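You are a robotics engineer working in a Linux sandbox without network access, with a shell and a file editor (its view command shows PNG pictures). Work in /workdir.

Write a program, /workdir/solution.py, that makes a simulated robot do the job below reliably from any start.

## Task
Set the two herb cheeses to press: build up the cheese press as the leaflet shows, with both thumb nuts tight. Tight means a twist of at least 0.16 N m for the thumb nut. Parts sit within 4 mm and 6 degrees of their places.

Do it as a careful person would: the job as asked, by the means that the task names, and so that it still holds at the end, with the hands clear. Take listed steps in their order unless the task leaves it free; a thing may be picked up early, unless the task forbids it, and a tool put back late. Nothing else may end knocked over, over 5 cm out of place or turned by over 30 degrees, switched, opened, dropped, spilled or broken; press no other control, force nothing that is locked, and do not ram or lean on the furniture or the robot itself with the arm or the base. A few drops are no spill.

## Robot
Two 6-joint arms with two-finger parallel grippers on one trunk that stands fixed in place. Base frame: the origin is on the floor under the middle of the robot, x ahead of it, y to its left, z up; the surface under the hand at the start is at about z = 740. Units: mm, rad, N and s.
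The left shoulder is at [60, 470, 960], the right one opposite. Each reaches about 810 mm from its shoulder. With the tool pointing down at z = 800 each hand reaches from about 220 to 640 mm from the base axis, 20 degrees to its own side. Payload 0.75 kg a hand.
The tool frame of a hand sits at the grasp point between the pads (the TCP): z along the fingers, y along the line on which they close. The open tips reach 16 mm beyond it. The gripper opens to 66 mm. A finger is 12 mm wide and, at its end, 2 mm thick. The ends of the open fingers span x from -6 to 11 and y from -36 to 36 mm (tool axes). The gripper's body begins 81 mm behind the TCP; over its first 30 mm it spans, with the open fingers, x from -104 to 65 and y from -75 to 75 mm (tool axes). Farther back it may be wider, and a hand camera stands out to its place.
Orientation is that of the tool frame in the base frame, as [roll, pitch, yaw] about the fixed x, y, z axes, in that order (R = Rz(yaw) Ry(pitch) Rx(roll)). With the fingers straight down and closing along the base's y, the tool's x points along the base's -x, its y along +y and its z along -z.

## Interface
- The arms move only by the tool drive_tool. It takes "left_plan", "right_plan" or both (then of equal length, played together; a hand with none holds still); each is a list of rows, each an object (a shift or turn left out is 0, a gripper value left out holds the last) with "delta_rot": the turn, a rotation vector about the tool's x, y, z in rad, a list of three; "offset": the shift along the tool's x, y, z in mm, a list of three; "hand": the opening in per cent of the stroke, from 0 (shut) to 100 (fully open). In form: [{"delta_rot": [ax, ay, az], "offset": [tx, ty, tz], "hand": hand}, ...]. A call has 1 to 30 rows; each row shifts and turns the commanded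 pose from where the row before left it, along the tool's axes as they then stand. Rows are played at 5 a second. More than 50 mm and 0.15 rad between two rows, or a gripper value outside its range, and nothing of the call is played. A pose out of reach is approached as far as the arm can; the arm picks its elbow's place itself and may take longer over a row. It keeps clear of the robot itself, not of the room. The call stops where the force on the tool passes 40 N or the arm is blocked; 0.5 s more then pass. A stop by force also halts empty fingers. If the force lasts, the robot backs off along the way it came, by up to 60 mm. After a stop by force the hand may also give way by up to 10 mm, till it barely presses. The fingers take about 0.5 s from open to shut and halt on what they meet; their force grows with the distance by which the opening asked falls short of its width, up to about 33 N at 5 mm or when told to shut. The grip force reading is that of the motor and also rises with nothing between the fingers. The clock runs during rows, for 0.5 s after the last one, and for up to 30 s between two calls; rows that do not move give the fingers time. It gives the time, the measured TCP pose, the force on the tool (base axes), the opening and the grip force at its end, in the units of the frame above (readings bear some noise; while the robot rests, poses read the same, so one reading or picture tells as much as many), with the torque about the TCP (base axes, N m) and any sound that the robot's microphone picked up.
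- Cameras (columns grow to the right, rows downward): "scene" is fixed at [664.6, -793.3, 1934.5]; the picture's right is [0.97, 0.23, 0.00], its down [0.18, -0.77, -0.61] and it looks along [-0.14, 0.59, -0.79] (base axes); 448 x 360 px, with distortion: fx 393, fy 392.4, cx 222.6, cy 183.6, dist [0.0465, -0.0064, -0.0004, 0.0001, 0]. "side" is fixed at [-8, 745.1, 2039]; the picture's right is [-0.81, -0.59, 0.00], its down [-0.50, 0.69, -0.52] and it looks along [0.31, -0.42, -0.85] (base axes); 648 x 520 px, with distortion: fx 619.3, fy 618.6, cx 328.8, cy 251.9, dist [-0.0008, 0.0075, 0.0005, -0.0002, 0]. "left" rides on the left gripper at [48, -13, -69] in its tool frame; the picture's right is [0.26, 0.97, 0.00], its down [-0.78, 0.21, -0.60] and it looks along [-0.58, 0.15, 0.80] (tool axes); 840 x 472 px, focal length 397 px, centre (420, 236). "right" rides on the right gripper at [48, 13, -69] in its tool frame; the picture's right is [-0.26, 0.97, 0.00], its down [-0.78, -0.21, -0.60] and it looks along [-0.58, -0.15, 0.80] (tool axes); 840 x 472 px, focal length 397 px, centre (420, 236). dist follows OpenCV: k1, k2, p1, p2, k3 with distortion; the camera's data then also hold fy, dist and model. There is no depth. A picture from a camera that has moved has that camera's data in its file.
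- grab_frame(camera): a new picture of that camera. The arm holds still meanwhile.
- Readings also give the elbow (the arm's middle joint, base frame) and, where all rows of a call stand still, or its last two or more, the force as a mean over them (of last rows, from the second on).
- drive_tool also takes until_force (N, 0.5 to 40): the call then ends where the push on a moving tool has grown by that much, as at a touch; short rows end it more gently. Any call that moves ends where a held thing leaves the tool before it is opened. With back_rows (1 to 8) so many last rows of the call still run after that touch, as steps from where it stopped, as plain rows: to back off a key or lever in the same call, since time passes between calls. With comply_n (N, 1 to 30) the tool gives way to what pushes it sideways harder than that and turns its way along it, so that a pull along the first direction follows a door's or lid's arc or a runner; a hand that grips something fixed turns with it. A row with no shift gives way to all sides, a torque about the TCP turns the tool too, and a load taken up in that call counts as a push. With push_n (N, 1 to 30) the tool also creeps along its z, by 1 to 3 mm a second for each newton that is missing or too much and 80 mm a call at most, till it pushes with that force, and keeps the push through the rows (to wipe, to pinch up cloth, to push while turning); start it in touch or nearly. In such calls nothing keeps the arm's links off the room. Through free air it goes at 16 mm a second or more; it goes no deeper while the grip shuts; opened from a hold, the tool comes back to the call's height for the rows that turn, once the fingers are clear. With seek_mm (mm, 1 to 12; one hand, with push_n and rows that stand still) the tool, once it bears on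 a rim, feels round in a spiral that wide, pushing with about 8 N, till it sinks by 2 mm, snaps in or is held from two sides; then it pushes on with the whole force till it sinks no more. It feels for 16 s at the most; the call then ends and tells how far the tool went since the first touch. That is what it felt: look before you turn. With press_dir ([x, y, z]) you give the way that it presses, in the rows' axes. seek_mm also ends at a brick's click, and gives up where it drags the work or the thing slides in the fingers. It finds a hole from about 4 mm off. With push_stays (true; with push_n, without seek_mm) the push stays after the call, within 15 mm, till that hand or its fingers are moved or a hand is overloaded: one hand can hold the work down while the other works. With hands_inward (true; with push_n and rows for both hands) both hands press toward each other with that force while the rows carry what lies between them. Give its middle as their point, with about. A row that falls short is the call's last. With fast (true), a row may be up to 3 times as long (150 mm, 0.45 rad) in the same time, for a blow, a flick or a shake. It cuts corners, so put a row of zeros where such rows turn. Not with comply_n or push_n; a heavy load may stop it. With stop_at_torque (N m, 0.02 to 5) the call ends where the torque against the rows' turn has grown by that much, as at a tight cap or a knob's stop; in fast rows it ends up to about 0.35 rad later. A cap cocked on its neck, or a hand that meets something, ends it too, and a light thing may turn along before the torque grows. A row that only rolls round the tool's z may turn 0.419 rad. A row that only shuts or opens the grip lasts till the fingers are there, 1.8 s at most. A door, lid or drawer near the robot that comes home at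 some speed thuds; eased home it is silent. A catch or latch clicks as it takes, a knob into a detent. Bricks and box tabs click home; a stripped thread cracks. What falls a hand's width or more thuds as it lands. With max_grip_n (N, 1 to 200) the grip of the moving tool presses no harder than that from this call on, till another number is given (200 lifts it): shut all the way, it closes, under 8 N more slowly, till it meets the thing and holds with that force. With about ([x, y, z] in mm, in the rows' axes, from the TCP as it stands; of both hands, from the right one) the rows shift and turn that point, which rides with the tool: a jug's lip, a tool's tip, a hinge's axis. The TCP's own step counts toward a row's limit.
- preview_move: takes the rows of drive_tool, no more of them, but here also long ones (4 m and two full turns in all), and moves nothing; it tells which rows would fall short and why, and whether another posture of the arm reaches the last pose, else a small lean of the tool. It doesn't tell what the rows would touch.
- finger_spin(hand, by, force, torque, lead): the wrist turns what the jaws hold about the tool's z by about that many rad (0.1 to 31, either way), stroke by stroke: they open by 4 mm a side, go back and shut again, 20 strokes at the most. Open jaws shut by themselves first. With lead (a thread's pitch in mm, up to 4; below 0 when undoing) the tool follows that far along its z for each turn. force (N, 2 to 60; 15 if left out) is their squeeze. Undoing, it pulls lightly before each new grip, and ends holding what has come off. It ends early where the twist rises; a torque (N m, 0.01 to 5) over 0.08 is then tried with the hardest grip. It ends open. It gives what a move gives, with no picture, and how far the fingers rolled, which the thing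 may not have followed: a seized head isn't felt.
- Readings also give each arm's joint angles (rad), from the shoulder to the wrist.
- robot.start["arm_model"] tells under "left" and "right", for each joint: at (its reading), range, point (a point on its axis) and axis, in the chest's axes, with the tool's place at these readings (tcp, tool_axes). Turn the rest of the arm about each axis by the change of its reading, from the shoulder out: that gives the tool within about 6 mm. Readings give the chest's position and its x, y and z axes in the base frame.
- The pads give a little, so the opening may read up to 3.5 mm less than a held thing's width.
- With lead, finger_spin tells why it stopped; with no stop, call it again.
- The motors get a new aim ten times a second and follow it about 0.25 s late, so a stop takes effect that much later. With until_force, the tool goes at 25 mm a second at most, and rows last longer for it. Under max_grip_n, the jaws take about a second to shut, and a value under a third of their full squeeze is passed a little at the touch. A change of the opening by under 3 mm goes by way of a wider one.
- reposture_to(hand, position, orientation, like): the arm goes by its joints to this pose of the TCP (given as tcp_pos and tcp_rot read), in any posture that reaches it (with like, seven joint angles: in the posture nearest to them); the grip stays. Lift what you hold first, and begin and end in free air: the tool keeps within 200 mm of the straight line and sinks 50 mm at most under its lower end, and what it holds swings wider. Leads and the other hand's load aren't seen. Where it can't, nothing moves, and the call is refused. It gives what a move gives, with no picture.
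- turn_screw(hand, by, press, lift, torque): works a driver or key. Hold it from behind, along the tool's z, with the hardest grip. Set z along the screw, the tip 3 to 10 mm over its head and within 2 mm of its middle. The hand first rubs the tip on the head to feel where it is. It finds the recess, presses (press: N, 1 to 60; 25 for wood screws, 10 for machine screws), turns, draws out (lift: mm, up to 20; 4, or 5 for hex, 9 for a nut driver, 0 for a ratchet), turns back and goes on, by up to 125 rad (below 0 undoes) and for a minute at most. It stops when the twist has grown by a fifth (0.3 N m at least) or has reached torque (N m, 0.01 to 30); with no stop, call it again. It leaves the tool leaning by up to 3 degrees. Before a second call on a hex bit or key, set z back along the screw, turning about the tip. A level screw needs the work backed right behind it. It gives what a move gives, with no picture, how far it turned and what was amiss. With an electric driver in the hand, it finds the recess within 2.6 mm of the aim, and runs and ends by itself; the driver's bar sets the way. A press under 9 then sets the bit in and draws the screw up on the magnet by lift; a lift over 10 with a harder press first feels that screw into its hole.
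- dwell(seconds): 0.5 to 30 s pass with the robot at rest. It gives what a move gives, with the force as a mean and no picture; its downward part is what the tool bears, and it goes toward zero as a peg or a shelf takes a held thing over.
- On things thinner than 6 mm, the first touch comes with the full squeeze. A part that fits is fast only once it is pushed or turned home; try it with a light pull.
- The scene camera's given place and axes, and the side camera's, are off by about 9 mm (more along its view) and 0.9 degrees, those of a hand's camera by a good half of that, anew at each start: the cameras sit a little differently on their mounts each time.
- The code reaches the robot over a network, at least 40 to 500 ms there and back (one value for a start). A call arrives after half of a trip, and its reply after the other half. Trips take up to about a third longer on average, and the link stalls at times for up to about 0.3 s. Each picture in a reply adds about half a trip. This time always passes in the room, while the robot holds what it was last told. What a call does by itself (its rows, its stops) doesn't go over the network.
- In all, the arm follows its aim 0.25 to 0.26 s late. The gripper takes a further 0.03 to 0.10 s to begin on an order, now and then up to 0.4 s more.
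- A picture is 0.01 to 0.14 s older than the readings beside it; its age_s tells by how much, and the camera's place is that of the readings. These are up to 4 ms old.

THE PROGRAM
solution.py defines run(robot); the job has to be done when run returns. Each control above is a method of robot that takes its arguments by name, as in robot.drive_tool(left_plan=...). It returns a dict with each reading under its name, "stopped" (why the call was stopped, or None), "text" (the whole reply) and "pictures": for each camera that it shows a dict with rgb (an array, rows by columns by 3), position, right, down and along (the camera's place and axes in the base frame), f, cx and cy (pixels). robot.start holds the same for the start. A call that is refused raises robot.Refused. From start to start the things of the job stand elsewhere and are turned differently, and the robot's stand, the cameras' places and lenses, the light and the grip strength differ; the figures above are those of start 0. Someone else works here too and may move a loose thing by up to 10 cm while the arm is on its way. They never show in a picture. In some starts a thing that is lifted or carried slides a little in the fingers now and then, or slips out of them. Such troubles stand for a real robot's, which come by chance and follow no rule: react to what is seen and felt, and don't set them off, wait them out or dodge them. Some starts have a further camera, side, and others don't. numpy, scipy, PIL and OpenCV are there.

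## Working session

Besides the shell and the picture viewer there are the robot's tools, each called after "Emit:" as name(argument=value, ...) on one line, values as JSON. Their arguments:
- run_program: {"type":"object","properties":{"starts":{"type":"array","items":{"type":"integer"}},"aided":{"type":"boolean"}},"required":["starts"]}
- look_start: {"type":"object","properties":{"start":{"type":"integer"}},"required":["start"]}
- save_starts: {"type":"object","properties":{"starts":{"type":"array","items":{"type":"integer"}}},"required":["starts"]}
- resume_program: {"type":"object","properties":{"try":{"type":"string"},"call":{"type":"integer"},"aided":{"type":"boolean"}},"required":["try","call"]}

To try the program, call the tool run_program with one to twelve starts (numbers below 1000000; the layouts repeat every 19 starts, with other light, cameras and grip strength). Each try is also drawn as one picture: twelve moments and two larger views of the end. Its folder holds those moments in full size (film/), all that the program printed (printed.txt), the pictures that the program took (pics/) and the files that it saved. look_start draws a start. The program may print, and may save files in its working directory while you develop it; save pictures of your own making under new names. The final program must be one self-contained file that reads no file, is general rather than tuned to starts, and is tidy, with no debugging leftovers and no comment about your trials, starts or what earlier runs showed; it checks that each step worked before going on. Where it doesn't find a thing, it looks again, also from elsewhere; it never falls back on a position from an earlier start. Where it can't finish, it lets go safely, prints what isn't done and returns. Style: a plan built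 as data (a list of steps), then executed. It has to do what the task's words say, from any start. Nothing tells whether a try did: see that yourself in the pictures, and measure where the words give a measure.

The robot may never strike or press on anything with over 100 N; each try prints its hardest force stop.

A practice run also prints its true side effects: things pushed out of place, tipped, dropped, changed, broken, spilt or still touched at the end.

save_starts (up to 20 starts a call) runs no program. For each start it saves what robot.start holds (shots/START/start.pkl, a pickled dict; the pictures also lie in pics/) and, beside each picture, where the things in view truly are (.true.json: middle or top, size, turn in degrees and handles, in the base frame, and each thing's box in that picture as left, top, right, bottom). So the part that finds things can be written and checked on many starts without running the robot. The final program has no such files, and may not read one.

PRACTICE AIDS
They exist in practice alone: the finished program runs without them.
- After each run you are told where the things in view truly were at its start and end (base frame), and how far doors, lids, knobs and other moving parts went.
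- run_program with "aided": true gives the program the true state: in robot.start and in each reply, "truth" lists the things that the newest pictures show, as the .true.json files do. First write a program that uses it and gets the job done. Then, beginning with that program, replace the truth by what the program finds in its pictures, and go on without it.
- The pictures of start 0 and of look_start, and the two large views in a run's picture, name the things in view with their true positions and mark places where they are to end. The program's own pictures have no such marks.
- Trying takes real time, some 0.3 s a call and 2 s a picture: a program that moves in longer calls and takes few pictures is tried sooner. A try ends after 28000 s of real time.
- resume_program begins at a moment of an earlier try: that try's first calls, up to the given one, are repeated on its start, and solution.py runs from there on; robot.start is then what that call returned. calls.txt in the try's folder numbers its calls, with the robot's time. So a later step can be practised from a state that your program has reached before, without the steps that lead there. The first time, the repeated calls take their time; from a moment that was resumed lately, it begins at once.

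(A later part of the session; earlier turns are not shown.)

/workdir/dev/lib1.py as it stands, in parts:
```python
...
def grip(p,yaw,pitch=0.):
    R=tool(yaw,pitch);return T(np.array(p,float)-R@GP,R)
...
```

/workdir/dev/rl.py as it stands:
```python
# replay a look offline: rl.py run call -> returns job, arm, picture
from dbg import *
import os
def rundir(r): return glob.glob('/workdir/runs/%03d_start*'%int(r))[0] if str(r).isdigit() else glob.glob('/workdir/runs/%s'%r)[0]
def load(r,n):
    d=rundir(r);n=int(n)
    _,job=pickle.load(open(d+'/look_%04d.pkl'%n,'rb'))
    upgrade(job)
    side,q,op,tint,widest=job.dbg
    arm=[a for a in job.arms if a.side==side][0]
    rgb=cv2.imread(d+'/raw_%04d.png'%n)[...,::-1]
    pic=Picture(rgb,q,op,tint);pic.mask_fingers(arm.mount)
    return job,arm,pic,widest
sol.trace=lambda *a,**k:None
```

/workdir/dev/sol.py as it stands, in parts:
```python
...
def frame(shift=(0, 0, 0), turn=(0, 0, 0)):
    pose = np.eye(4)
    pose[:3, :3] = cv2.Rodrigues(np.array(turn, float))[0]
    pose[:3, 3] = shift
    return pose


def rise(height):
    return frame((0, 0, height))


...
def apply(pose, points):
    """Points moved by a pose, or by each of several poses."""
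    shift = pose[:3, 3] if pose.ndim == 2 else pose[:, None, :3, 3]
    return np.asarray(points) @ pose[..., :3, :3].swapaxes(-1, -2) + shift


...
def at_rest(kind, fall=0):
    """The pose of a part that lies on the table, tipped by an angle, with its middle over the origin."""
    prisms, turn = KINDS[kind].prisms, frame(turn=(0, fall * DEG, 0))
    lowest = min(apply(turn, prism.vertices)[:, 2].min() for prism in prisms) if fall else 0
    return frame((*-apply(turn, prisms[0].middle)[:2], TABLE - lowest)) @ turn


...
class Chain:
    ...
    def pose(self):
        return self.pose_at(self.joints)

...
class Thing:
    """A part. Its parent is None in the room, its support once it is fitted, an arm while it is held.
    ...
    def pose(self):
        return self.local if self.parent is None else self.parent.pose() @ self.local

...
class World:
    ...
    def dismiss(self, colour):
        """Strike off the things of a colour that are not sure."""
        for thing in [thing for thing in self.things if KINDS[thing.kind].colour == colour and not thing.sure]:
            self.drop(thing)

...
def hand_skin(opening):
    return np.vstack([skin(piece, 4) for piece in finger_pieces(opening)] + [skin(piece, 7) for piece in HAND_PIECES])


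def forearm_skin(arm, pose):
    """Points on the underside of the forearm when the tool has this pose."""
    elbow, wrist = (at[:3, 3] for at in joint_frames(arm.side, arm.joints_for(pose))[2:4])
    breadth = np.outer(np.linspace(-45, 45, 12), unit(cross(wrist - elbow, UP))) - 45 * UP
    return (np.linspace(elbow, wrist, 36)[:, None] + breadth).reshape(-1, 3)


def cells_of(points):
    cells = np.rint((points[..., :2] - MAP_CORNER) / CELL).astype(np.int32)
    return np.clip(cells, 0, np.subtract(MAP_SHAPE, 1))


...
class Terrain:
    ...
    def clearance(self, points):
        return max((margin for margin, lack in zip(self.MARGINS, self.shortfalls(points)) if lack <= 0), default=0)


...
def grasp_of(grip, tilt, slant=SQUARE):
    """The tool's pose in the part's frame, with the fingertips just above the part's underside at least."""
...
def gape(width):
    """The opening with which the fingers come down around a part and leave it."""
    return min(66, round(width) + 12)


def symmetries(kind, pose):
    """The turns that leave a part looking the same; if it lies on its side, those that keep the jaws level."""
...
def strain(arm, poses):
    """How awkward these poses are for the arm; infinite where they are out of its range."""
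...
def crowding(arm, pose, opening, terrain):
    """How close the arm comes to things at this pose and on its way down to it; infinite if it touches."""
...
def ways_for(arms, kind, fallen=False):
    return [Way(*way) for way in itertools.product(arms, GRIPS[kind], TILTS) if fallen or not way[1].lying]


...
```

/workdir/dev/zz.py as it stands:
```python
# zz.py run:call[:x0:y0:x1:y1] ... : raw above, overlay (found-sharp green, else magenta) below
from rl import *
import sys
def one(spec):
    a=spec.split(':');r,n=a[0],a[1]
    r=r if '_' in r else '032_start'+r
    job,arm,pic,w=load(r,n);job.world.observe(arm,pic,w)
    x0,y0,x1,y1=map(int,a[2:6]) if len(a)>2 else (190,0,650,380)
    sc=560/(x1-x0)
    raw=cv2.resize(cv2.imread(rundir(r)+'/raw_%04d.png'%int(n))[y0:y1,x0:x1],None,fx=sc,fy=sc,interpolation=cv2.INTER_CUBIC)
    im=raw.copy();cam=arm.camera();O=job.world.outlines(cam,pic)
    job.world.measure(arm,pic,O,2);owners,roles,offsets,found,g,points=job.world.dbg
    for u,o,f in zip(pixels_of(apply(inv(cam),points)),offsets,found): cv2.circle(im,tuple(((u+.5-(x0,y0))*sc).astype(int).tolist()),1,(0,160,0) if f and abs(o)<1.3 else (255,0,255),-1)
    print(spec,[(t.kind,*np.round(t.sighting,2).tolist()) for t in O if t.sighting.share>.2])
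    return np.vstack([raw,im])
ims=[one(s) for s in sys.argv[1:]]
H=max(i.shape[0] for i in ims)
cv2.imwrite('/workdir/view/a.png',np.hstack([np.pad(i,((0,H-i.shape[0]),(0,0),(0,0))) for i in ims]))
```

```bash
cd /workdir/dev; cat src/d_world.py
```

```text
# ---------------------------------------------------------------------------- the arms' geometry

SHOULDERS = {"left": np.array([60.0, 470.0, 960.0]), "right": np.array([60.0, -470.0, 960.0])}
MOUNTS = {"left": frame((48, -13, -69), np.radians([-31.13, -23.9, 72.39])),
          "right": frame((48, 13, -69), np.radians([-25.68, -33.25, 100.75]))}
UPPER_ARM, FOREARM, HAND = np.array([59.55, 0, 300]), 300.0, 199.7
JOINT_AXES = np.eye(3)[[2, 1, 1, 2, 1, 2]]
JOINT_SHIFTS = np.array([(0, 0, 0), (0, 0, 0), UPPER_ARM, UP * FOREARM, (0, 0, 0), (0, 0, 0)])


def joint_frames(side, joints):
    frames = [frame(SHOULDERS[side])]
    for shift, axis, angle in zip(JOINT_SHIFTS, JOINT_AXES, joints):
        frames.append(frames[-1] @ frame(shift, axis * angle))
    return frames[1:]


def forward(side, joints):
    return joint_frames(side, joints)[-1] @ rise(HAND)


def backward(side, poses):
    """The joint angles for tool poses, elbow up; a pose out of reach gets a straight arm."""
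    x, y, z = (poses[..., :3, 3] - HAND * poses[..., :3, 2] - SHOULDERS[side]).T
    upper, kink = norm(UPPER_ARM), np.arctan2(UPPER_ARM[0], UPPER_ARM[2])
    bend = np.arccos(np.clip((x * x + y * y + z * z - upper ** 2 - FOREARM ** 2) / (2 * upper * FOREARM), -1, 1))
    waist = np.arctan2(y, x)
    lean = np.arctan2(np.hypot(x, y), z) - kink - np.arctan2(FOREARM * np.sin(bend), upper + FOREARM * np.cos(bend))
    forearm = Rotation.from_euler("ZY", np.transpose([waist, lean + bend + kink])).as_matrix()
    hand = np.swapaxes(forearm, -1, -2) @ poses[..., :3, :3]
    return np.transpose([waist, lean, bend + kink, np.arctan2(hand[..., 1, 2], hand[..., 0, 2]),
                         np.arccos(np.clip(hand[..., 2, 2], -1, 1)), np.arctan2(hand[..., 2, 1], -hand[..., 2, 0])])


class Chain:
    """An arm's geometry with what is known of its errors: the offsets of its joint readings, of its
    shoulder and of its tool, and a small remainder at the tool that changes with the posture."""
    SPREAD = np.r_[np.array([2, 1, 1, 4, 2, 3.5]) * DEG,
                   [4, 4, 2], np.repeat([0.12 * DEG, 1.2, 0.25 * DEG, 0.4, 0.07 * DEG], 3)]
    SIZE, REMAINDER = len(SPREAD), slice(18, None)

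    def __init__(self, side):
        self.side, self.mount, self.tint = side, MOUNTS[side], None
        self.errors = np.zeros(self.SIZE)
        self.joints = self.joints_at_look = np.zeros(6)

    def prior(self):
        """The errors' covariance: the tool may be degrees off, but its tips only some millimetres."""
        joints = backward(self.side, frame(SHOULDERS[self.side] + (520, 0, -140), (0, np.pi, 0)))
        tips = np.array([forward(self.side, joints + step)[:3, 3] for step in 1e-4 * np.eye(6)])
        slopes = np.pad((tips - forward(self.side, joints)[:3, 3]) / 1e-4, ((0, self.SIZE - 6), (0, 0)))
        return inv(np.diag(self.SPREAD ** -2.0) + slopes @ slopes.T / 3.0 ** 2)

    def misfits(self):
        """The displacements of the shoulder and of the tool."""
        tool = self.errors[12:18] + self.errors[self.REMAINDER]
        return frame(self.errors[6:9]) @ about(SHOULDERS[self.side], self.errors[9:12]), frame(tool[:3], tool[3:])

    def pose_at(self, joints):
        shoulder, tool = self.misfits()
        return shoulder @ forward(self.side, joints + self.errors[:6]) @ tool

    def pose(self):
        return self.pose_at(self.joints)

    def camera(self):
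        return self.pose() @ self.mount

    def joints_for(self, pose):
        """What the joints read when the tool truly has this pose."""
        shoulder, tool = self.misfits()
        return backward(self.side, inv(shoulder) @ pose @ inv(tool)) - self.errors[:6]

    def wrist(self, poses):
        """Where the wrist is, from the shoulder, when the tool has these poses."""
        return poses[..., :3, 3] - HAND * poses[..., :3, 2] - SHOULDERS[self.side] - self.errors[6:9]

    def slopes(self, points, gradients):
        """Pixels per unit of each error, for points that stand still in the room."""
        frames = joint_frames(self.side, self.joints + self.errors[:6])
        joints = [cross(points - at[:3, 3], gradients) @ (at[:3, :3] @ axis) for at, axis in zip(frames, JOINT_AXES)]
        pose = self.pose()
        tool = motion_slopes(points, gradients, pose[:3, 3], pose[:3, :3])
        return -np.c_[np.transpose(joints), motion_slopes(points, gradients, SHOULDERS[self.side], np.eye(3)),
                      tool, tool]

    def shift(self, step):
        self.errors = self.errors + step


def align_roughly(views):
    """Set the offsets of the arms' joints and shoulders so that the landmarks of all views fall together."""
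    arms, seen = list(dict.fromkeys(arm for arm, _ in views)), []
    for arm, picture in views:
        arm.joints = picture.joints
        seen.append(landmarks(picture, arm.camera()))
    names = [(view, kind) for view, marks in enumerate(seen) for kind, _ in marks]
    pairs = np.array([(i, j) for (i, first), (j, second) in itertools.combinations(enumerate(names), 2)
                      if first[0] != second[0] and first[1] == second[1]], int).reshape(-1, 2)

    def gaps(offsets):
        spots = []
        for arm, own in zip(arms, offsets.reshape(-1, 8)):
            arm.errors = np.pad(own, (0, Chain.SIZE - 8))
        for (arm, picture), marks in zip(views, seen):
            arm.joints = picture.joints
            camera = arm.camera()
            spots += [on_level(camera, pixel[None], TABLE + KINDS[kind].prisms[0].middle[2])[0, :2]
                      for kind, pixel in marks]
        return np.subtract(*np.reshape(spots, (-1, 2))[pairs.T]).ravel()

    information = inv(block_diag(*(arm.prior()[:8, :8] for arm in arms)))
    offsets = np.zeros(len(information))
    for scale in np.geomspace(45, 5, 14):
        now = gaps(offsets)
        slopes = np.transpose([gaps(offsets + step) - now for step in 1e-4 * np.eye(len(offsets))]) / 1e-4
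        weights = np.repeat((1 + (norm(now.reshape(-1, 2), axis=1) / scale) ** 2) ** -2.0, 2) / scale ** 2
        offsets -= np.linalg.solve(information + slopes.T @ (slopes * weights[:, None]),
                                   slopes.T @ (weights * now) + information @ offsets)
    gaps(offsets)


# ---------------------------------------------------------------------------- what is where

ON_TABLE = np.array([40, 40, 0.2, 0.15 * DEG, 0.15 * DEG, 20 * DEG])
SHIFTED = np.array([15, 15, 0, 0, 0, 10 * DEG])
SEATED = np.array([1, 1, 0.8, 0.5 * DEG, 0.5 * DEG, 1 * DEG])
IN_FINGERS = np.array([2.5, 0.4, 3.5, 0.9 * DEG, 5 * DEG, 1.5 * DEG])
PERCHED = np.array([40, 40, 5, 5 * DEG, 5 * DEG, 20 * DEG])  # a cheese may stand on the slate or on its edge
LEANING = np.array([8, 8, 8, 7 * DEG, 7 * DEG, 7 * DEG])  # a part that has dropped may lean on others

# The share of a thing's outline that was in view; the shares of that part which lay on an edge, had
# the thing's colour inside, and had another colour outside as well; and a tally of hits and misses.
Sighting = namedtuple("Sighting", "share sharp coloured distinct tally")
UNSEEN = Sighting(0, 0, 0, 0, 0)
NEAR = 680.0  # things farther from the camera are neither entered nor struck off


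def pooled(sightings):
    """Several sightings as one, each weighted by its share."""
    table = np.array([UNSEEN, *sightings], float)
    totals = table.sum(0)
    return Sighting(totals[0], *(table[:, 0] @ table[:, 1:-1] / max(totals[0], 1e-9)), totals[-1])


def overlap(kind, pose, other_kind, other_pose):
    """Whether two things of one colour would take up much the same room."""
    first, second = KINDS[kind].prisms[0], KINDS[other_kind].prisms[0]
    between = inv(pose) @ other_pose
    return KINDS[kind].colour == KINDS[other_kind].colour and min(
        first.distance(apply(between, second.middle)), second.distance(apply(inv(between), first.middle))) < 8


def turned_like(kind, pose, model):
    """Of the poses in which a part looks the same, the one whose heading is nearest to the model's."""
    angle = bearing((inv(pose) @ model)[:2, 0])
    return pose @ spin(np.pi * round(angle / np.pi) if KINDS[kind].turns else angle)


def gap_to(thing, place):
    """How far any point of a part's body is from where it would be at the place."""
    vertices, pose = KINDS[thing.kind].prisms[0].vertices, thing.pose()
    return norm(apply(pose, vertices) - apply(turned_like(thing.kind, place, pose), vertices), axis=1).max()


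def height_of(kind, pose):
    """How far a thing's lowest point is above the table."""
    return min(apply(pose, prism.vertices)[:, 2].min() for prism in KINDS[kind].prisms) - TABLE


def drawing(camera, things):
    """The labels that these things would have in a picture."""
    labels = np.zeros(SIZE[::-1], np.uint8)
    bodies = [(apply(thing.pose(), prism.vertices), KINDS[thing.kind].colour) for thing in things for prism in thing.prisms]
    for vertices, colour in sorted(bodies, key=lambda body: body[0][:, 2].min()):
        paint(labels, apply(inv(camera), vertices), LABEL[colour])
    return labels


def clear_of(camera, covered):
    """The pixels of the work area that keep a margin from the covered ones."""
    area = np.zeros(covered.shape, np.uint8)
    spots = apply(inv(camera), corners(*(np.linspace(*span, 30) for span in WORK_AREA.T), (TABLE + 10,)))
    paint(area, spots[spots[:, 2] > 30], 1)
    return (area > 0) & (cv2.dilate(covered.astype(np.uint8), np.ones((7, 7), np.uint8)) == 0)


def fill_of(kind, camera, blob):
    """A blob's size on the table, as a multiple of a kind's; nothing if it is far away."""
    ground = on_level(camera, blob, TABLE + 10)
    area = cv2.contourArea(ground[:, :2].astype(np.float32)) * (norm(ground.mean(0) - camera[:3, 3]) < NEAR)
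    return area / np.prod(np.ptp(KINDS[kind].prisms[0].rim[:, :2], axis=0))


def lobes_of(kind, picture, blob):
    """The lobes of a part's size that stand out against the table from a larger blob, such as the leaflet's."""
    if 0 < fill_of(kind, picture.camera, blob) < 3:
        return []
    radius = 1.5 * KINDS[kind].prisms[0].radius * FOCAL / (picture.camera[2, 3] - TABLE)
    core = cv2.distanceTransform(cv2.medianBlur(np.uint8(picture.labels != LABEL["table"]), 15), cv2.DIST_L2, 5) > radius
    lobes = cv2.fillPoly(np.zeros_like(picture.labels), [blob.astype(np.int32)], 1)
    lobes &= cv2.distanceTransform(np.uint8(~core), cv2.DIST_L2, 5) > radius + 3
    return [lobe for lobe in blobs_of(lobes) if fill_of(kind, picture.camera, lobe) > 0.6]


class Thing:
    """A part. Its parent is None in the room, its support once it is fitted, an arm while it is held.
    It is sure once it has been made out from several sides; a pinned one is never struck off."""

    def __init__(self, kind):
        self.kind, self.prisms = kind, KINDS[kind].prisms
        self.local, self.parent, self.place = None, None, np.zeros(3)
        self.sighting, self.evidence, self.sure, self.pinned = UNSEEN, 0.0, False, False

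    def pose(self):
        return self.local if self.parent is None else self.parent.pose() @ self.local

    def middle(self):
        return apply(self.pose(), self.prisms[0].middle)

    def vertices(self):
        return np.vstack([prism.vertices for prism in self.prisms])

    def distance_from_footprint(self, other):
        """How far another thing's middle lies outside of the ground that this one covers."""
        body = self.prisms[0]
        return body.distance(apply(inv(self.pose()), other.middle()) * (1, 1, 0) + body.middle)

    def shift(self, step):
        self.local = nudged(self.local, step)

    def turn_half_a_lobe(self):
        self.local = self.local @ spin(np.pi / 8)

    def seen(self):
        """Whether the last picture showed it where it is thought to be."""
        return self.sighting.share > 0.04 and self.sighting.sharp > (0.35 if self.sighting.coloured > 0.6 else 0.6)


class World:
    """One Kalman filter over the arms' errors and the poses of all things, fed by their outlines."""

    def __init__(self, arms):
        self.arms, self.things = arms, []
        self.covariance = None
        self.forget()

    def forget(self):
        self.things = []
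        self.covariance = block_diag(*(arm.prior() for arm in self.arms))

    def block(self, member):
        if member in self.arms:
            start = Chain.SIZE * self.arms.index(member)
            return slice(start, start + Chain.SIZE)
        start = Chain.SIZE * len(self.arms) + 6 * self.things.index(member)
        return slice(start, start + 6)

    def drop(self, thing):
        block = self.block(thing)
        self.covariance = np.delete(np.delete(self.covariance, block, 0), block, 1)
        self.things.remove(thing)

    def put(self, thing, pose, spread, parent=None, pivot=None):
        """Enter a thing at a pose, in place of what was known of it."""
        if thing in self.things:
            self.drop(thing)
        thing.parent, thing.local = parent, pose if parent is None else inv(parent.pose()) @ pose
        sunk = thing.kind == "cheese" and parent not in self.arms and any(
            other.kind == "mould" and overlap(thing.kind, pose, other.kind, other.pose()) for other in self.things)
        thing.prisms = SUNK_CHEESE if sunk else KINDS[thing.kind].prisms
        self.things.append(thing)
        self.covariance = np.pad(self.covariance, (0, 6))
        self.doubt(thing, spread, pivot)

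    def doubt(self, thing, spread, pivot=None):
        """Add uncertainty to a thing's pose, in its parent's axes; turns are about the pivot."""
        root = np.diag(np.array(spread, float))
        if pivot is not None:
            root[:3, 3:] = cross(root[3:, 3:], thing.local[:3, 3] - pivot).T
        self.covariance[self.block(thing), self.block(thing)] += root @ root.T

    def loose(self, kind):
        """The things of a kind that stand about, the best attested first."""
        return sorted((thing for thing in self.things if thing.kind == kind and thing.parent is None),
                      key=lambda thing: -thing.evidence)

    def take_stock(self):
        """Accept the best attested things, as many as there are of each kind, and strike off their doubles."""
        accepted = []
        for thing in sorted(self.things, key=lambda thing: (not thing.pinned, -thing.evidence)):
            if any(KINDS[thing.kind].colour == KINDS[other.kind].colour and other.distance_from_footprint(thing) < 2
                   for other in accepted):
                self.drop(thing)
            elif sum(other.kind == thing.kind for other in accepted) < KINDS[thing.kind].count:
                thing.sure = True
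                accepted.append(thing)

    def dismiss(self, colour):
        """Strike off the things of a colour that are not sure."""
        for thing in [thing for thing in self.things if KINDS[thing.kind].colour == colour and not thing.sure]:
            self.drop(thing)

    def in_view(self, camera):
        shown = []
        for thing in self.things:
            local = apply(inv(camera) @ thing.pose(), thing.vertices()[::4])
< truncated lines 309-384 >
...ean(),
                (inside & (~outside | (roles < OUTER)))[outer].mean(),
                (hits - np.where(roles == BORE, 0.15, 0.6))[solid].sum() + (inside[outer] - 0.8).sum())
        self.dbg = owners, roles, offsets, found, gradients, points  #dbg
        return np.c_[slopes, biases.reshape(len(points), -1)][found], offsets[found]

    def fit(self, arm, picture, widest):
        """Move the estimate till the outlines lie on the picture's edges."""
        total = information = inv(self.covariance)
        moved = np.zeros(len(self.covariance))
        for thing in self.things:
            thing.sighting = UNSEEN
        for windows in ([size for size in (36, 26, 18) if size <= widest], (12, 8, 5), (3, 2, 2)):
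            outlines = self.outlines(arm.camera(), picture) if windows else {}
            for window in windows if outlines else ():
                step, total = robust_step(*self.measure(arm, picture, outlines, window), max(window / 4, 0.6),
                                          information, -information @ moved)
                moved += step
                for member in self.arms + self.things:
                    member.shift(step[self.block(member)])
        covariance = inv(total)
        self.covariance = (covariance + covariance.T) / 2

    def snapshot(self):
        return self.covariance.copy(), [arm.errors for arm in self.arms], {thing: thing.local for thing in self.things}

    def restore(self, snapshot):
        self.covariance, self.things = snapshot[0].copy(), list(snapshot[2])
        for arm, errors in zip(self.arms, snapshot[1]):
            arm.errors = errors
        for thing, local in snapshot[2].items():
            thing.local = local

    def unexplained(self, camera, picture, known):
        """The labels without the known things, and the pixels of the work area that are clear of these."""
        covered = drawing(camera, known) > 0
        return np.where(covered, np.uint8(LABEL["unseen"]), picture.labels), clear_of(camera, covered)

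    def discover(self, camera, labels, free):
        """Score, pose and kind of each thing in the free part of a picture."""
        finds = []
        for colour in COLOURS:
            for blob in blobs_of((labels == LABEL[colour]) & free):
                matches = [(*match(kind, at_rest(kind), labels, camera, blob), kind) for kind in KINDS
                           if KINDS[kind].colour == colour and 0.35 < fill_of(kind, camera, blob) < 9]
                if matches:
                    finds.append(max(matches, key=lambda found: found[0]))
        return [found for found in finds if found[0] > 0.72]

    def age(self, arm):
        """Let the remainder of the arm's error fade with the way that it has gone since it last looked."""
        kept = min(0.9, np.exp(-norm(arm.joints - arm.joints_at_look) / 0.4))
        remainder = np.arange(len(self.covariance))[self.block(arm)][Chain.REMAINDER]
        self.covariance[remainder] *= kept
        self.covariance[:, remainder] *= kept
        self.covariance[remainder, remainder] += (1 - kept ** 2) * Chain.SPREAD[Chain.REMAINDER] ** 2
        arm.errors, arm.joints_at_look = arm.errors.copy(), arm.joints
        arm.errors[Chain.REMAINDER] *= kept

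    def suspects(self, camera, distinct, sharp):
        """The loose things that were well in view in the last picture, but did not suit it that well."""
        return [thing for thing in self.things if thing.parent is None and thing.sighting.share > 0.35
                and norm(thing.pose()[:3, 3] - camera[:3, 3]) < NEAR
                and (thing.sighting.distinct < distinct and thing.sighting.sharp < sharp or thing.sighting.sharp < 0.3)]

    def second_guess(self, arm, picture, before, suspects, change, merit, widest):
        """Fit again from the state before, with a change to the suspects. Return that state with the
        change made to those things whose merit it raises, and whether there are any."""
        was = {thing: merit(thing.sighting) for thing in suspects}
        self.restore(before)
        for thing in suspects:
            change(thing)
        self.fit(arm, picture, widest)
        bettered = [thing for thing in suspects if merit(thing.sighting) > was[thing] + 0.1]
        self.restore(before)
        for thing in bettered:
            change(thing)
        return self.snapshot(), bool(bettered)

    def allow_for_glare(self, camera, picture):
        """Brass mirrors the room when it is seen aslant, so what is pale about a washer nearby counts as tan."""
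        halo = np.zeros_like(picture.labels)
        for washer in self.loose("washer"):
            if norm(washer.middle() - camera[:3, 3]) < 220:
                paint(halo, apply(inv(camera) @ washer.pose(), washer.vertices() * (1.5, 1.5, 1)), 1)
        picture.labels[(halo > 0) & (picture.labels == LABEL["pale"])] = LABEL["tan"]

    def observe(self, arm, picture, widest=12):
        """Take in a picture: refine what is known, drop what is gone, add what is new."""
        arm.joints = picture.joints
        self.age(arm)
        self.allow_for_glare(arm.camera(), picture)
        knobs = [thing for thing in self.things if thing.kind == "nut" and norm((thing.pose() - arm.camera())[:3, 3]) < 280]
        for knob in knobs:
            self.doubt(knob, np.r_[0, 0, 0, 6 * DEG * knob.local[:3, 2]])
        before = self.snapshot()
        self.fit(arm, picture, widest)
        camera = arm.camera()
        knobs = [knob for knob in knobs if knob.sighting.share > 0.2 and knob.sighting.sharp < 0.6]
        if knobs:
            before, _ = self.second_guess(arm, picture, before, knobs, Thing.turn_half_a_lobe,
                                          lambda sighting: sighting.sharp, widest)
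            self.fit(arm, picture, widest)
        suspects = self.suspects(camera, 0.8, 0.7)
        if suspects:
            before, shifted = self.second_guess(arm, picture, before, suspects, lambda thing: self.doubt(thing, SHIFTED),
                                                lambda sighting: max(sighting.distinct + sighting.sharp, 1.1) / 2, 36)
            widest = 36 if shifted else widest
            self.fit(arm, picture, widest)
        doubtful = [thing for thing in self.suspects(camera, 0.65, 0.6) if not thing.pinned]
        gone = [thing for thing in doubtful if thing.sighting.share > 0.55 and (
            thing.sighting.coloured < 0.2 or thing.evidence < 1 and thing.sighting.distinct < 0.35)]
        new = []
        labels, free = self.unexplained(camera, picture, set(self.in_view(camera)) - set(doubtful))
        for score, pose, kind in self.discover(camera, labels, free):
            rivals = [thing for thing in self.things if overlap(thing.kind, thing.pose(), kind, pose)]
            if all(thing in doubtful and (thing.kind == kind or thing.evidence < 1 or thing in gone)
                   and score_of(thing.kind, thing.pose(), labels, camera) < score - 0.1 for thing in rivals):
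                gone += [thing for thing in rivals if thing not in gone]
                new.append((kind, pose))
        if gone or new:
            self.restore(before)
            for thing in gone:
                self.drop(thing)
            for kind, pose in new:
                self.put(Thing(kind), pose, PERCHED if kind == "cheese" else ON_TABLE)
            self.fit(arm, picture, max(widest, 18))
        picture.camera = arm.camera()
        for thing in self.things:
            thing.evidence += thing.sighting.share * (thing.sighting.sharp + thing.sighting.distinct - 1)
        for kind in KINDS:
            for better, worse in itertools.combinations(self.loose(kind), 2):
                if worse in self.things and not worse.pinned and overlap(kind, better.pose(), kind, worse.pose()):
                    self.drop(worse)

    def follow_slide(self, arm, picture, thing, looseness):
        """Allow for a held thing having slid in the fingers, and far if it does not suit the picture
        otherwise. One that hardly shows is left where it is."""
        before, trials = self.snapshot(), []
        for depth, spread in ((0, looseness), (0, 3), (5, 1), (10, 1), (15, 1)):
            thing.local = frame(-depth * arm.pose()[2, :3]) @ thing.local
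            self.doubt(thing, IN_FINGERS * spread, FINGERTIP)
            start = self.snapshot()
            self.fit(arm, picture, 36)
            self.restore(before)
            if not trials and thing.sighting.share < 0.075:
                return
            trials.append((thing.seen() * thing.sighting.sharp + 0.15 * (not trials), start))
            if trials[0][0] > 0.7:
                break
        self.restore(max(trials, key=lambda trial: trial[0])[1])

    def review(self, views, thing):
        """Fit earlier pictures again, pool the sightings of one thing in them, and return the tally of all things."""
        postures, sightings, tally = [arm.joints for arm in self.arms], [], 0
        for arm, picture in views:
            arm.joints = picture.joints
            self.age(arm)
            self.fit(arm, picture, 12)
            sightings.append(thing.sighting)
            tally += sum(other.sighting.tally for other in self.things)
        for arm, joints in zip(self.arms, postures):
            arm.joints = joints
        thing.sighting = pooled(sightings)
        return tally

    def is_new(self, kind, pose):
        return not any(overlap(kind, pose, thing.kind, thing.pose()) for thing in self.things
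                       if thing.kind == kind or thing.parent is None and not thing.pinned)

    def levels_at(self, camera, blob):
        """The heights above the table at which something that shows as this blob may lie."""
        levels = {0, 18}
        for thing in self.in_view(camera):
            for prism in thing.prisms:
                top = apply(thing.pose(), prism.vertices)[:, 2].max()
                spot = apply(inv(thing.pose()), on_level(camera, blob, top + 5).mean(0))
                if top > TABLE + 30 and prism.role is None and prism.distance(spot) < 12:
                    levels.add(round(top - TABLE))
        return levels

    def guesses(self, kind, picture, hints=()):
        """Scores and poses of a missing part that may lie any way up, even on other things: where a
        picture shows its colour unexpectedly, and around the hinted poses."""
        self.dismiss(KINDS[kind].colour)
        camera, colour = picture.camera, LABEL[KINDS[kind].colour]
        stray = (picture.labels == colour) & clear_of(camera, drawing(camera, self.in_view(camera)) == colour)
        blobs = [(lobe, level) for blob in blobs_of(stray) for lobe in (blob, *lobes_of(kind, picture, blob))
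                 if 0.12 < fill_of(kind, camera, lobe) < 9 for level in self.levels_at(camera, lobe)]
        blobs += [(pixels_of(apply(inv(camera) @ hint, 1.5 * KINDS[kind].prisms[0].rim)), hint[2, 3] - TABLE)
                  for hint in hints]
        found = [match(kind, rise(level) @ at_rest(kind, fall), picture.labels, camera, blob, picture.edge_distances)
                 for blob, level in blobs for fall in (0, *FALLS.get(kind, ()))]
        return [guess for guess in found if guess[0] > 0.5 and self.is_new(kind, guess[1])]

    def depth_of(self, points):
        """How far the points lie inside of the table or of the press's base."""
        base = self.loose("base")[0]
        local, plate = apply(inv(base.pose()), points), base.prisms[0]
        return np.maximum(-local[..., 2], np.minimum(plate.high - local[..., 2], (
            plate.rim[:, :2].max(0) - abs(local[..., :2])).min(-1)))

    def home_in(self, thing, pictures):
        """Move a thing to the pose nearby in which it suits all pictures at once, by a narrowing random search."""
        random, covariance, colour = np.random.default_rng(0), np.diag(LEANING ** 2), KINDS[thing.kind].colour
        for slack in np.geomspace(6, 1.3, 4):
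            outlines = [(picture, outline) for picture in pictures
                        if (outline := self.outlines(picture.camera, picture).get(thing))]
            for _ in range(3 if outlines else 0):
                pose, middle = thing.pose(), thing.middle()
                steps, merits = random.multivariate_normal(np.zeros(6), covariance, 500), []
                motions = np.tile(np.eye(4), (len(steps), 1, 1))
                motions[:, :3, :3] = Rotation.from_rotvec(steps[:, 3:]).as_matrix()
                motions[:, :3, 3] = steps[:, :3] + middle - motions[:, :3, :3] @ middle
                for picture, (points, normals, roles, _) in outlines:
                    across = in_picture(picture.camera, apply(pose, points), normals @ pose[:3, :3].T)[1]
                    pixels = pixels_of(apply(inv(picture.camera) @ motions @ pose, points))
                    merits.append(nearness(picture.edge_distances, pixels, across, slack)
                                  + (roles > BORE) * contrast(picture.labels, colour, pixels, across, slack + 1))
                sunk = self.depth_of(apply(motions @ pose, thing.vertices()[::3])).max(1)
                best = steps[np.argsort(0.03 * np.maximum(sunk, 1) - np.hstack(merits).mean(1))[:30]]
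                thing.local = frame(best.mean(0)[:3]) @ about(middle, best.mean(0)[3:]) @ pose
                covariance = 0.85 * np.cov(best.T) + 0.3 * covariance

    def locate(self, kind, views, hints=()):
        """A missing part in the pose that suits some pictures best, not yet entered; None if no pose does."""
        pictures, poses = [picture for _, picture in views], list(hints)
        guesses = [guess for picture in pictures for guess in self.guesses(kind, picture, hints)]
        for _, pose in sorted(guesses, key=lambda guess: -guess[0]):
            if all(norm((pose - other)[:3, 3]) > 15 or norm((pose - other)[:3, 2]) > 0.4 for other in poses):
                poses.append(pose)
        start, found = self.snapshot(), []
        without = self.review(views, Thing(kind))
        self.restore(start)
        for pose in poses[:len(hints) + 8]:
            thing = Thing(kind)
            self.put(thing, pose, SEATED)
            self.home_in(thing, pictures)
            rest = settled(kind, thing.pose())
            self.put(thing, rest if gap_to(thing, rest) < 2.5 else thing.pose(), SEATED)
            gain = self.review(views, thing) - without
            trace("guess", start=pose[:3, 3], at=thing.middle(), axis=thing.pose()[:3, 2], sighting=thing.sighting, gain=gain)  #dbg
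            self.restore(start)
            share, sharp, _, distinct, tally = thing.sighting
            plausible = self.depth_of(apply(thing.pose(), thing.vertices())).max() < 3 and self.is_new(kind, thing.pose())
            if plausible and share > 0.8 and sharp > 0.45 and distinct > 0.55 and tally > 15 and gain > 0:
                found.append(thing)
        return max(found, key=lambda thing: thing.sighting.tally, default=None)
```

```bash
cd /workdir/dev; export OMP_NUM_THREADS=1; cat t61.py; ls /workdir/runs/038_start64 | grep -E "look_08[0-9]+" | tr '\n' ' '; python - <<'E'
import pickle,glob,numpy as np
f=sorted(glob.glob('/workdir/runs/038_start64/tr_*.pkl'))[-3]
for t in pickle.load(open(f,'rb')): print(f[-11:],t)
E
timeout 200 python zz.py 038_start64:827:100:0:740:400 038_start64:831:100:0:740:400 2>&1 | tail -3
```

```text
from t16 import *
import t16
t16.SHIFT=eval(sys.argv[3])
job,st=walk(sys.argv[1],'bar');kind=sys.argv[2]
t=job.world.loose(kind)[0];terrain=job.terrain(t)
for arm in job.arms:
  for along in (-100,-80,-60,-40,40,60,80,100):
    grip=Grip((along,0,6),0,32)
    out=[]
    for tilt in TILTS:
      for slant in [SQUARE]+SLANTS['bar']+[(0,0,12),(0,0,-12)]:
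        p=t.pose()@grasp_of(grip,tilt,slant)
        st=strain(arm,np.array([p,rise(PICK_HOVER)@p])).max()
        if np.isfinite(st):
            pts=apply(p,hand_skin(44))
            out.append((round(st+crowding(arm,p,44,terrain)+norm(slant)*.8,1),round(st,1),round(tilt/DEG),slant,terrain.clearance(pts),round(pts[hand_skin(44)[:,2]<-30,2].min()-TABLE),terrain.clearance(forearm_skin(arm,p))))
    print(arm.side,along,*[' '.join(map(str,o))+' |' for o in sorted(out,key=lambda o:o[:2])[:3]])
look_0808.pkl look_0810.pkl look_0813.pkl look_0816.pkl look_0819.pkl look_0822.pkl look_0825.pkl look_0828.pkl look_0831.pkl look_0834.pkl look_0837.pkl look_0840.pkl look_0843.pkl look_0846.pkl look_0849.pkl look_0852.pkl look_0855.pkl look_0858.pkl tr_0852.pkl {'name': 'cheese press base', 'centre': [516.0, -60.0, 830.0], 'size': [250.0, 120.0, 181.0], 'yaw': -86.0, 'tilt': 0, 'foot_top_z': [740.0, 921.0]}
tr_0852.pkl {'name': 'whey tray', 'centre': [517.0, -61.0, 764.0], 'size': [170.0, 90.0, 22.0], 'yaw': 94.0, 'tilt': 0, 'foot_top_z': [753.0, 775.0]}
tr_0852.pkl {'name': 'draining grid', 'centre': [516.0, -60.0, 774.0], 'size': [160.0, 80.0, 34.0], 'yaw': -87.0, 'tilt': 0, 'foot_top_z': [757.0, 791.0]}
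tr_0852.pkl {'name': 'pressing bar', 'centre': [516.0, -60.0, 860.0], 'size': [244.0, 32.0, 16.0], 'yaw': -85.0, 'tilt': 0, 'foot_top_z': [852.0, 868.0]}
tr_0852.pkl {'name': 'cheese mould', 'centre': [513.0, -17.0, 792.0], 'size': [60.0, 60.0, 60.0], 'yaw': -176.0, 'tilt': 0, 'foot_top_z': [762.0, 822.0]}
tr_0852.pkl {'name': 'herb cheese', 'centre': [518.0, -104.0, 789.0], 'size': [51.0, 51.0, 46.0], 'yaw': 60.0, 'tilt': 0, 'foot_top_z': [766.0, 812.0]}
tr_0852.pkl {'name': 'wooden follower', 'centre': [513.0, -16.0, 832.0], 'size': [52.0, 52.0, 40.0], 'yaw': 151.0, 'tilt': 0, 'foot_top_z': [812.0, 852.0]}
tr_0852.pkl {'name': 'press spring', 'centre': [523.0, -165.0, 886.0], 'size': [18.0, 18.0, 36.0], 'yaw': -178.0, 'tilt': 0, 'foot_top_z': [868.0, 904.0]}
tr_0852.pkl {'name': 'brass washer', 'centre': [564.0, -541.0, 743.0], 'size': [24.0, 24.0, 6.0], 'yaw': 69.0, 'tilt': 0, 'foot_top_z': [740.0, 746.0]}
tr_0852.pkl {'name': 'cheese mould', 'centre': [519.0, -103.0, 792.0], 'size': [60.0, 60.0, 60.0], 'yaw': -111.0, 'tilt': 0, 'foot_top_z': [762.0, 822.0]}
tr_0852.pkl {'name': 'herb cheese', 'centre': [513.0, -15.0, 789.0], 'size': [51.0, 51.0, 46.0], 'yaw': -22.0, 'tilt': 0, 'foot_top_z': [766.0, 812.0]}
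tr_0852.pkl {'name': 'wooden follower', 'centre': [519.0, -102.0, 832.0], 'size': [52.0, 52.0, 40.0], 'yaw': -30.0, 'tilt': 0, 'foot_top_z': [812.0, 852.0]}
tr_0852.pkl {'name': 'press spring', 'centre': [645.0, -192.0, 749.0], 'size': [18.0, 18.0, 36.0], 'yaw': -75.0, 'tilt': 90, 'foot_top_z': [736.0, 761.0]}
tr_0852.pkl {'name': 'brass washer', 'centre': [563.0, -411.0, 743.0], 'size': [24.0, 24.0, 6.0], 'yaw': 132.0, 'tilt': 0, 'foot_top_z': [740.0, 746.0]}
tr_0852.pkl {'name': 'thumb nut', 'centre': [527.0, -303.0, 749.0], 'size': [32.0, 32.0, 18.0], 'yaw': 67.0, 'tilt': 0, 'foot_top_z': [740.0, 758.0]}
tr_0852.pkl {'name': 'thumb nut', 'centre': [344.0, -496.0, 749.0], 'size': [32.0, 32.0, 18.0], 'yaw': -36.0, 'tilt': 0, 'foot_top_z': [740.0, 758.0]}
    _,job=pickle.load(open(d+'/look_%04d.pkl'%n,'rb'))
                      ~~~~^^^^^^^^^^^^^^^^^^^^^^^^^^^
FileNotFoundError: [Errno 2] No such file or directory: '/workdir/runs/038_start64/look_0827.pkl'
```

```bash
cd /workdir/dev; export OMP_NUM_THREADS=1; cat > t80.py <<'E'
# t80.py run call kind x y z ax ay az: grasp options for a lying part
from rl import *
import sys
job,arm,pic,w=load(sys.argv[1],sys.argv[2]);kind=sys.argv[3]
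x,y,ax,ay=map(float,sys.argv[4:8])
t=Thing(kind);t.local=frame((x,y,0),(0,0,np.arctan2(ay,ax)))@at_rest(kind,FALLS[kind][0])
job.world.dismiss(KINDS[kind].colour)
terrain=job.terrain()
for way in ways_for(job.arms,kind,True):
    tools=np.array([t.pose()@s@grasp_of(way.grip,way.tilt) for s in symmetries(kind,t.pose())])
    st=strain(way.arm,np.vstack([tools,rise(PICK_HOVER)@tools])).reshape(2,-1).max(0)
    low=(tools[:,2,:3]@np.vstack(HAND_PIECES).T).min(1)+tools[:,2,3]-TABLE
    for i in range(len(tools)):
        if np.isfinite(st[i]) and low[i]>0:
            p=tools[i];o=gape(way.grip.width);pts=apply(p,hand_skin(o))
            print(way.arm.side,way.grip,round(way.tilt/DEG),round(st[i],1),'clear',terrain.clearance(pts),'low',round(pts[hand_skin(o)[:,2]<-30,2].min()-TABLE),'fore',terrain.clearance(forearm_skin(way.arm,p)),'crowd',crowding(way.arm,p,o,terrain))
h=terrain.grown[...,0]-TABLE
im=np.clip(h*1.2+30*(h>0),0,255).astype(np.uint8);im[tuple(cells_of(np.array([x,y])))]=255
cv2.imwrite('/workdir/view/a.png',im[::-1,::-1])
E
timeout 200 python t80.py 038_start64 831 spring 639 -191.5 .97 .26
```

```text
Traceback (most recent call last):
  File "/workdir/dev/t80.py", line 8, in <module>
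    terrain=job.terrain()
  File "/workdir/dev/sol.py", line 1742, in terrain
    return Terrain([*things, *besides], self.clutter.heights())
                                        ^^^^^^^^^^^^^^^^^^^^
AttributeError: 'NoneType' object has no attribute 'heights'
```

```bash
cd /workdir/dev; export OMP_NUM_THREADS=1; ls /workdir/runs/038_start64 | grep ck_ | tail -2; sed -i "s/^job,arm,pic,w=load(sys.argv\[1\],sys.argv\[2\]);kind=sys.argv\[3\]/job,arm,pic,w=load(sys.argv[1],sys.argv[2]);kind=sys.argv[3]\njob.clutter=pickle.load(open(sorted(glob.glob(rundir(sys.argv[1])+'\/ck_*.pkl'))[-1],'rb'))[1].clutter/" t80.py; timeout 200 python t80.py 038_start64 831 spring 639 -191.5 .97 .26
```

```text
ck_0732.pkl
ck_0781.pkl
right Grip(point=(0, 0, 14), heading=0, width=17.4, cost=0, lying=False) -38 14.4 clear 0 low 4 fore 24 crowd inf
right Grip(point=(0, 0, 14), heading=0, width=17.4, cost=0, lying=False) 49 5.5 clear 0 low 22 fore 16 crowd inf
right Grip(point=(0, 0, 14), heading=0, width=17.4, cost=0, lying=False) -49 4.4 clear 0 low 22 fore 16 crowd inf
right Grip(point=(0, 0, 14), heading=0, width=17.4, cost=0, lying=False) 54 1.5 clear 0 low 32 fore 6 crowd inf
right Grip(point=(0, 0, 14), heading=0, width=17.4, cost=0, lying=False) -54 0.8 clear 0 low 30 fore 6 crowd inf
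right Grip(point=(0, 0, 25), heading=0, width=17.4, cost=3, lying=False) -38 14.5 clear 0 low 4 fore 24 crowd inf
right Grip(point=(0, 0, 25), heading=0, width=17.4, cost=3, lying=False) 49 6.8 clear 0 low 22 fore 24 crowd inf
right Grip(point=(0, 0, 25), heading=0, width=17.4, cost=3, lying=False) -49 5.7 clear 0 low 22 fore 24 crowd inf
right Grip(point=(0, 0, 25), heading=0, width=17.4, cost=3, lying=False) 54 2.2 clear 0 low 32 fore 16 crowd inf
right Grip(point=(0, 0, 25), heading=0, width=17.4, cost=3, lying=False) -54 1.3 clear 0 low 30 fore 10 crowd inf
right Grip(point=(0, 0, 20), heading=0, width=17.4, cost=0, lying=True) 22 0.4 clear 0 low 44 fore 0 crowd inf
right Grip(point=(0, 0, 20), heading=0, width=17.4, cost=0, lying=True) -22 0.5 clear 0 low 42 fore 0 crowd inf
right Grip(point=(0, 0, 20), heading=0, width=17.4, cost=0, lying=True) 31 0.3 clear 0 low 38 fore 0 crowd inf
right Grip(point=(0, 0, 20), heading=0, width=17.4, cost=0, lying=True) -31 0.7 clear 0 low 36 fore 10 crowd inf
right Grip(point=(0, 0, 20), heading=0, width=17.4, cost=0, lying=True) 38 2.0 clear 0 low 26 fore 10 crowd inf
right Grip(point=(0, 0, 20), heading=0, width=17.4, cost=0, lying=True) -38 3.3 clear 0 low 30 fore 16 crowd inf
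right Grip(point=(0, 0, 20), heading=0, width=17.4, cost=0, lying=True) 44 8.1 clear 0 low 17 fore 24 crowd inf
right Grip(point=(0, 0, 20), heading=0, width=17.4, cost=0, lying=True) -44 9.7 clear 0 low 14 fore 24 crowd inf
right Grip(point=(0, 0, 20), heading=0, width=17.4, cost=0, lying=True) 49 13.3 clear 0 low 8 fore 24 crowd inf
right Grip(point=(0, 0, 20), heading=0, width=17.4, cost=0, lying=True) -49 13.8 clear 0 low 1 fore 24 crowd inf
right Grip(point=(0, 0, 20), heading=0, width=17.4, cost=0, lying=True) 54 14.6 clear 0 low 0 fore 24 crowd inf
right Grip(point=(0, 0, 20), heading=3.141592653589793, width=17.4, cost=0, lying=True) 22 0.2 clear 0 low 44 fore 0 crowd inf
right Grip(point=(0, 0, 20), heading=3.141592653589793, width=17.4, cost=0, lying=True) -22 0.6 clear 0 low 42 fore 0 crowd inf
right Grip(point=(0, 0, 20), heading=3.141592653589793, width=17.4, cost=0, lying=True) 31 0.3 clear 0 low 38 fore 4 crowd inf
right Grip(point=(0, 0, 20), heading=3.141592653589793, width=17.4, cost=0, lying=True) -31 0.7 clear 0 low 36 fore 6 crowd inf
right Grip(point=(0, 0, 20), heading=3.141592653589793, width=17.4, cost=0, lying=True) 38 2.3 clear 0 low 26 fore 10 crowd inf
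right Grip(point=(0, 0, 20), heading=3.141592653589793, width=17.4, cost=0, lying=True) -38 2.9 clear 0 low 30 fore 10 crowd inf
right Grip(point=(0, 0, 20), heading=3.141592653589793, width=17.4, cost=0, lying=True) 44 8.6 clear 0 low 17 fore 24 crowd inf
right Grip(point=(0, 0, 20), heading=3.141592653589793, width=17.4, cost=0, lying=True) -44 9.2 clear 0 low 14 fore 24 crowd inf
right Grip(point=(0, 0, 20), heading=3.141592653589793, width=17.4, cost=0, lying=True) 49 13.6 clear 0 low 8 fore 24 crowd inf
right Grip(point=(0, 0, 20), heading=3.141592653589793, width=17.4, cost=0, lying=True) -49 13.6 clear 0 low 1 fore 24 crowd inf
right Grip(point=(0, 0, 20), heading=3.141592653589793, width=17.4, cost=0, lying=True) 54 14.5 clear 0 low 0 fore 24 crowd inf
```

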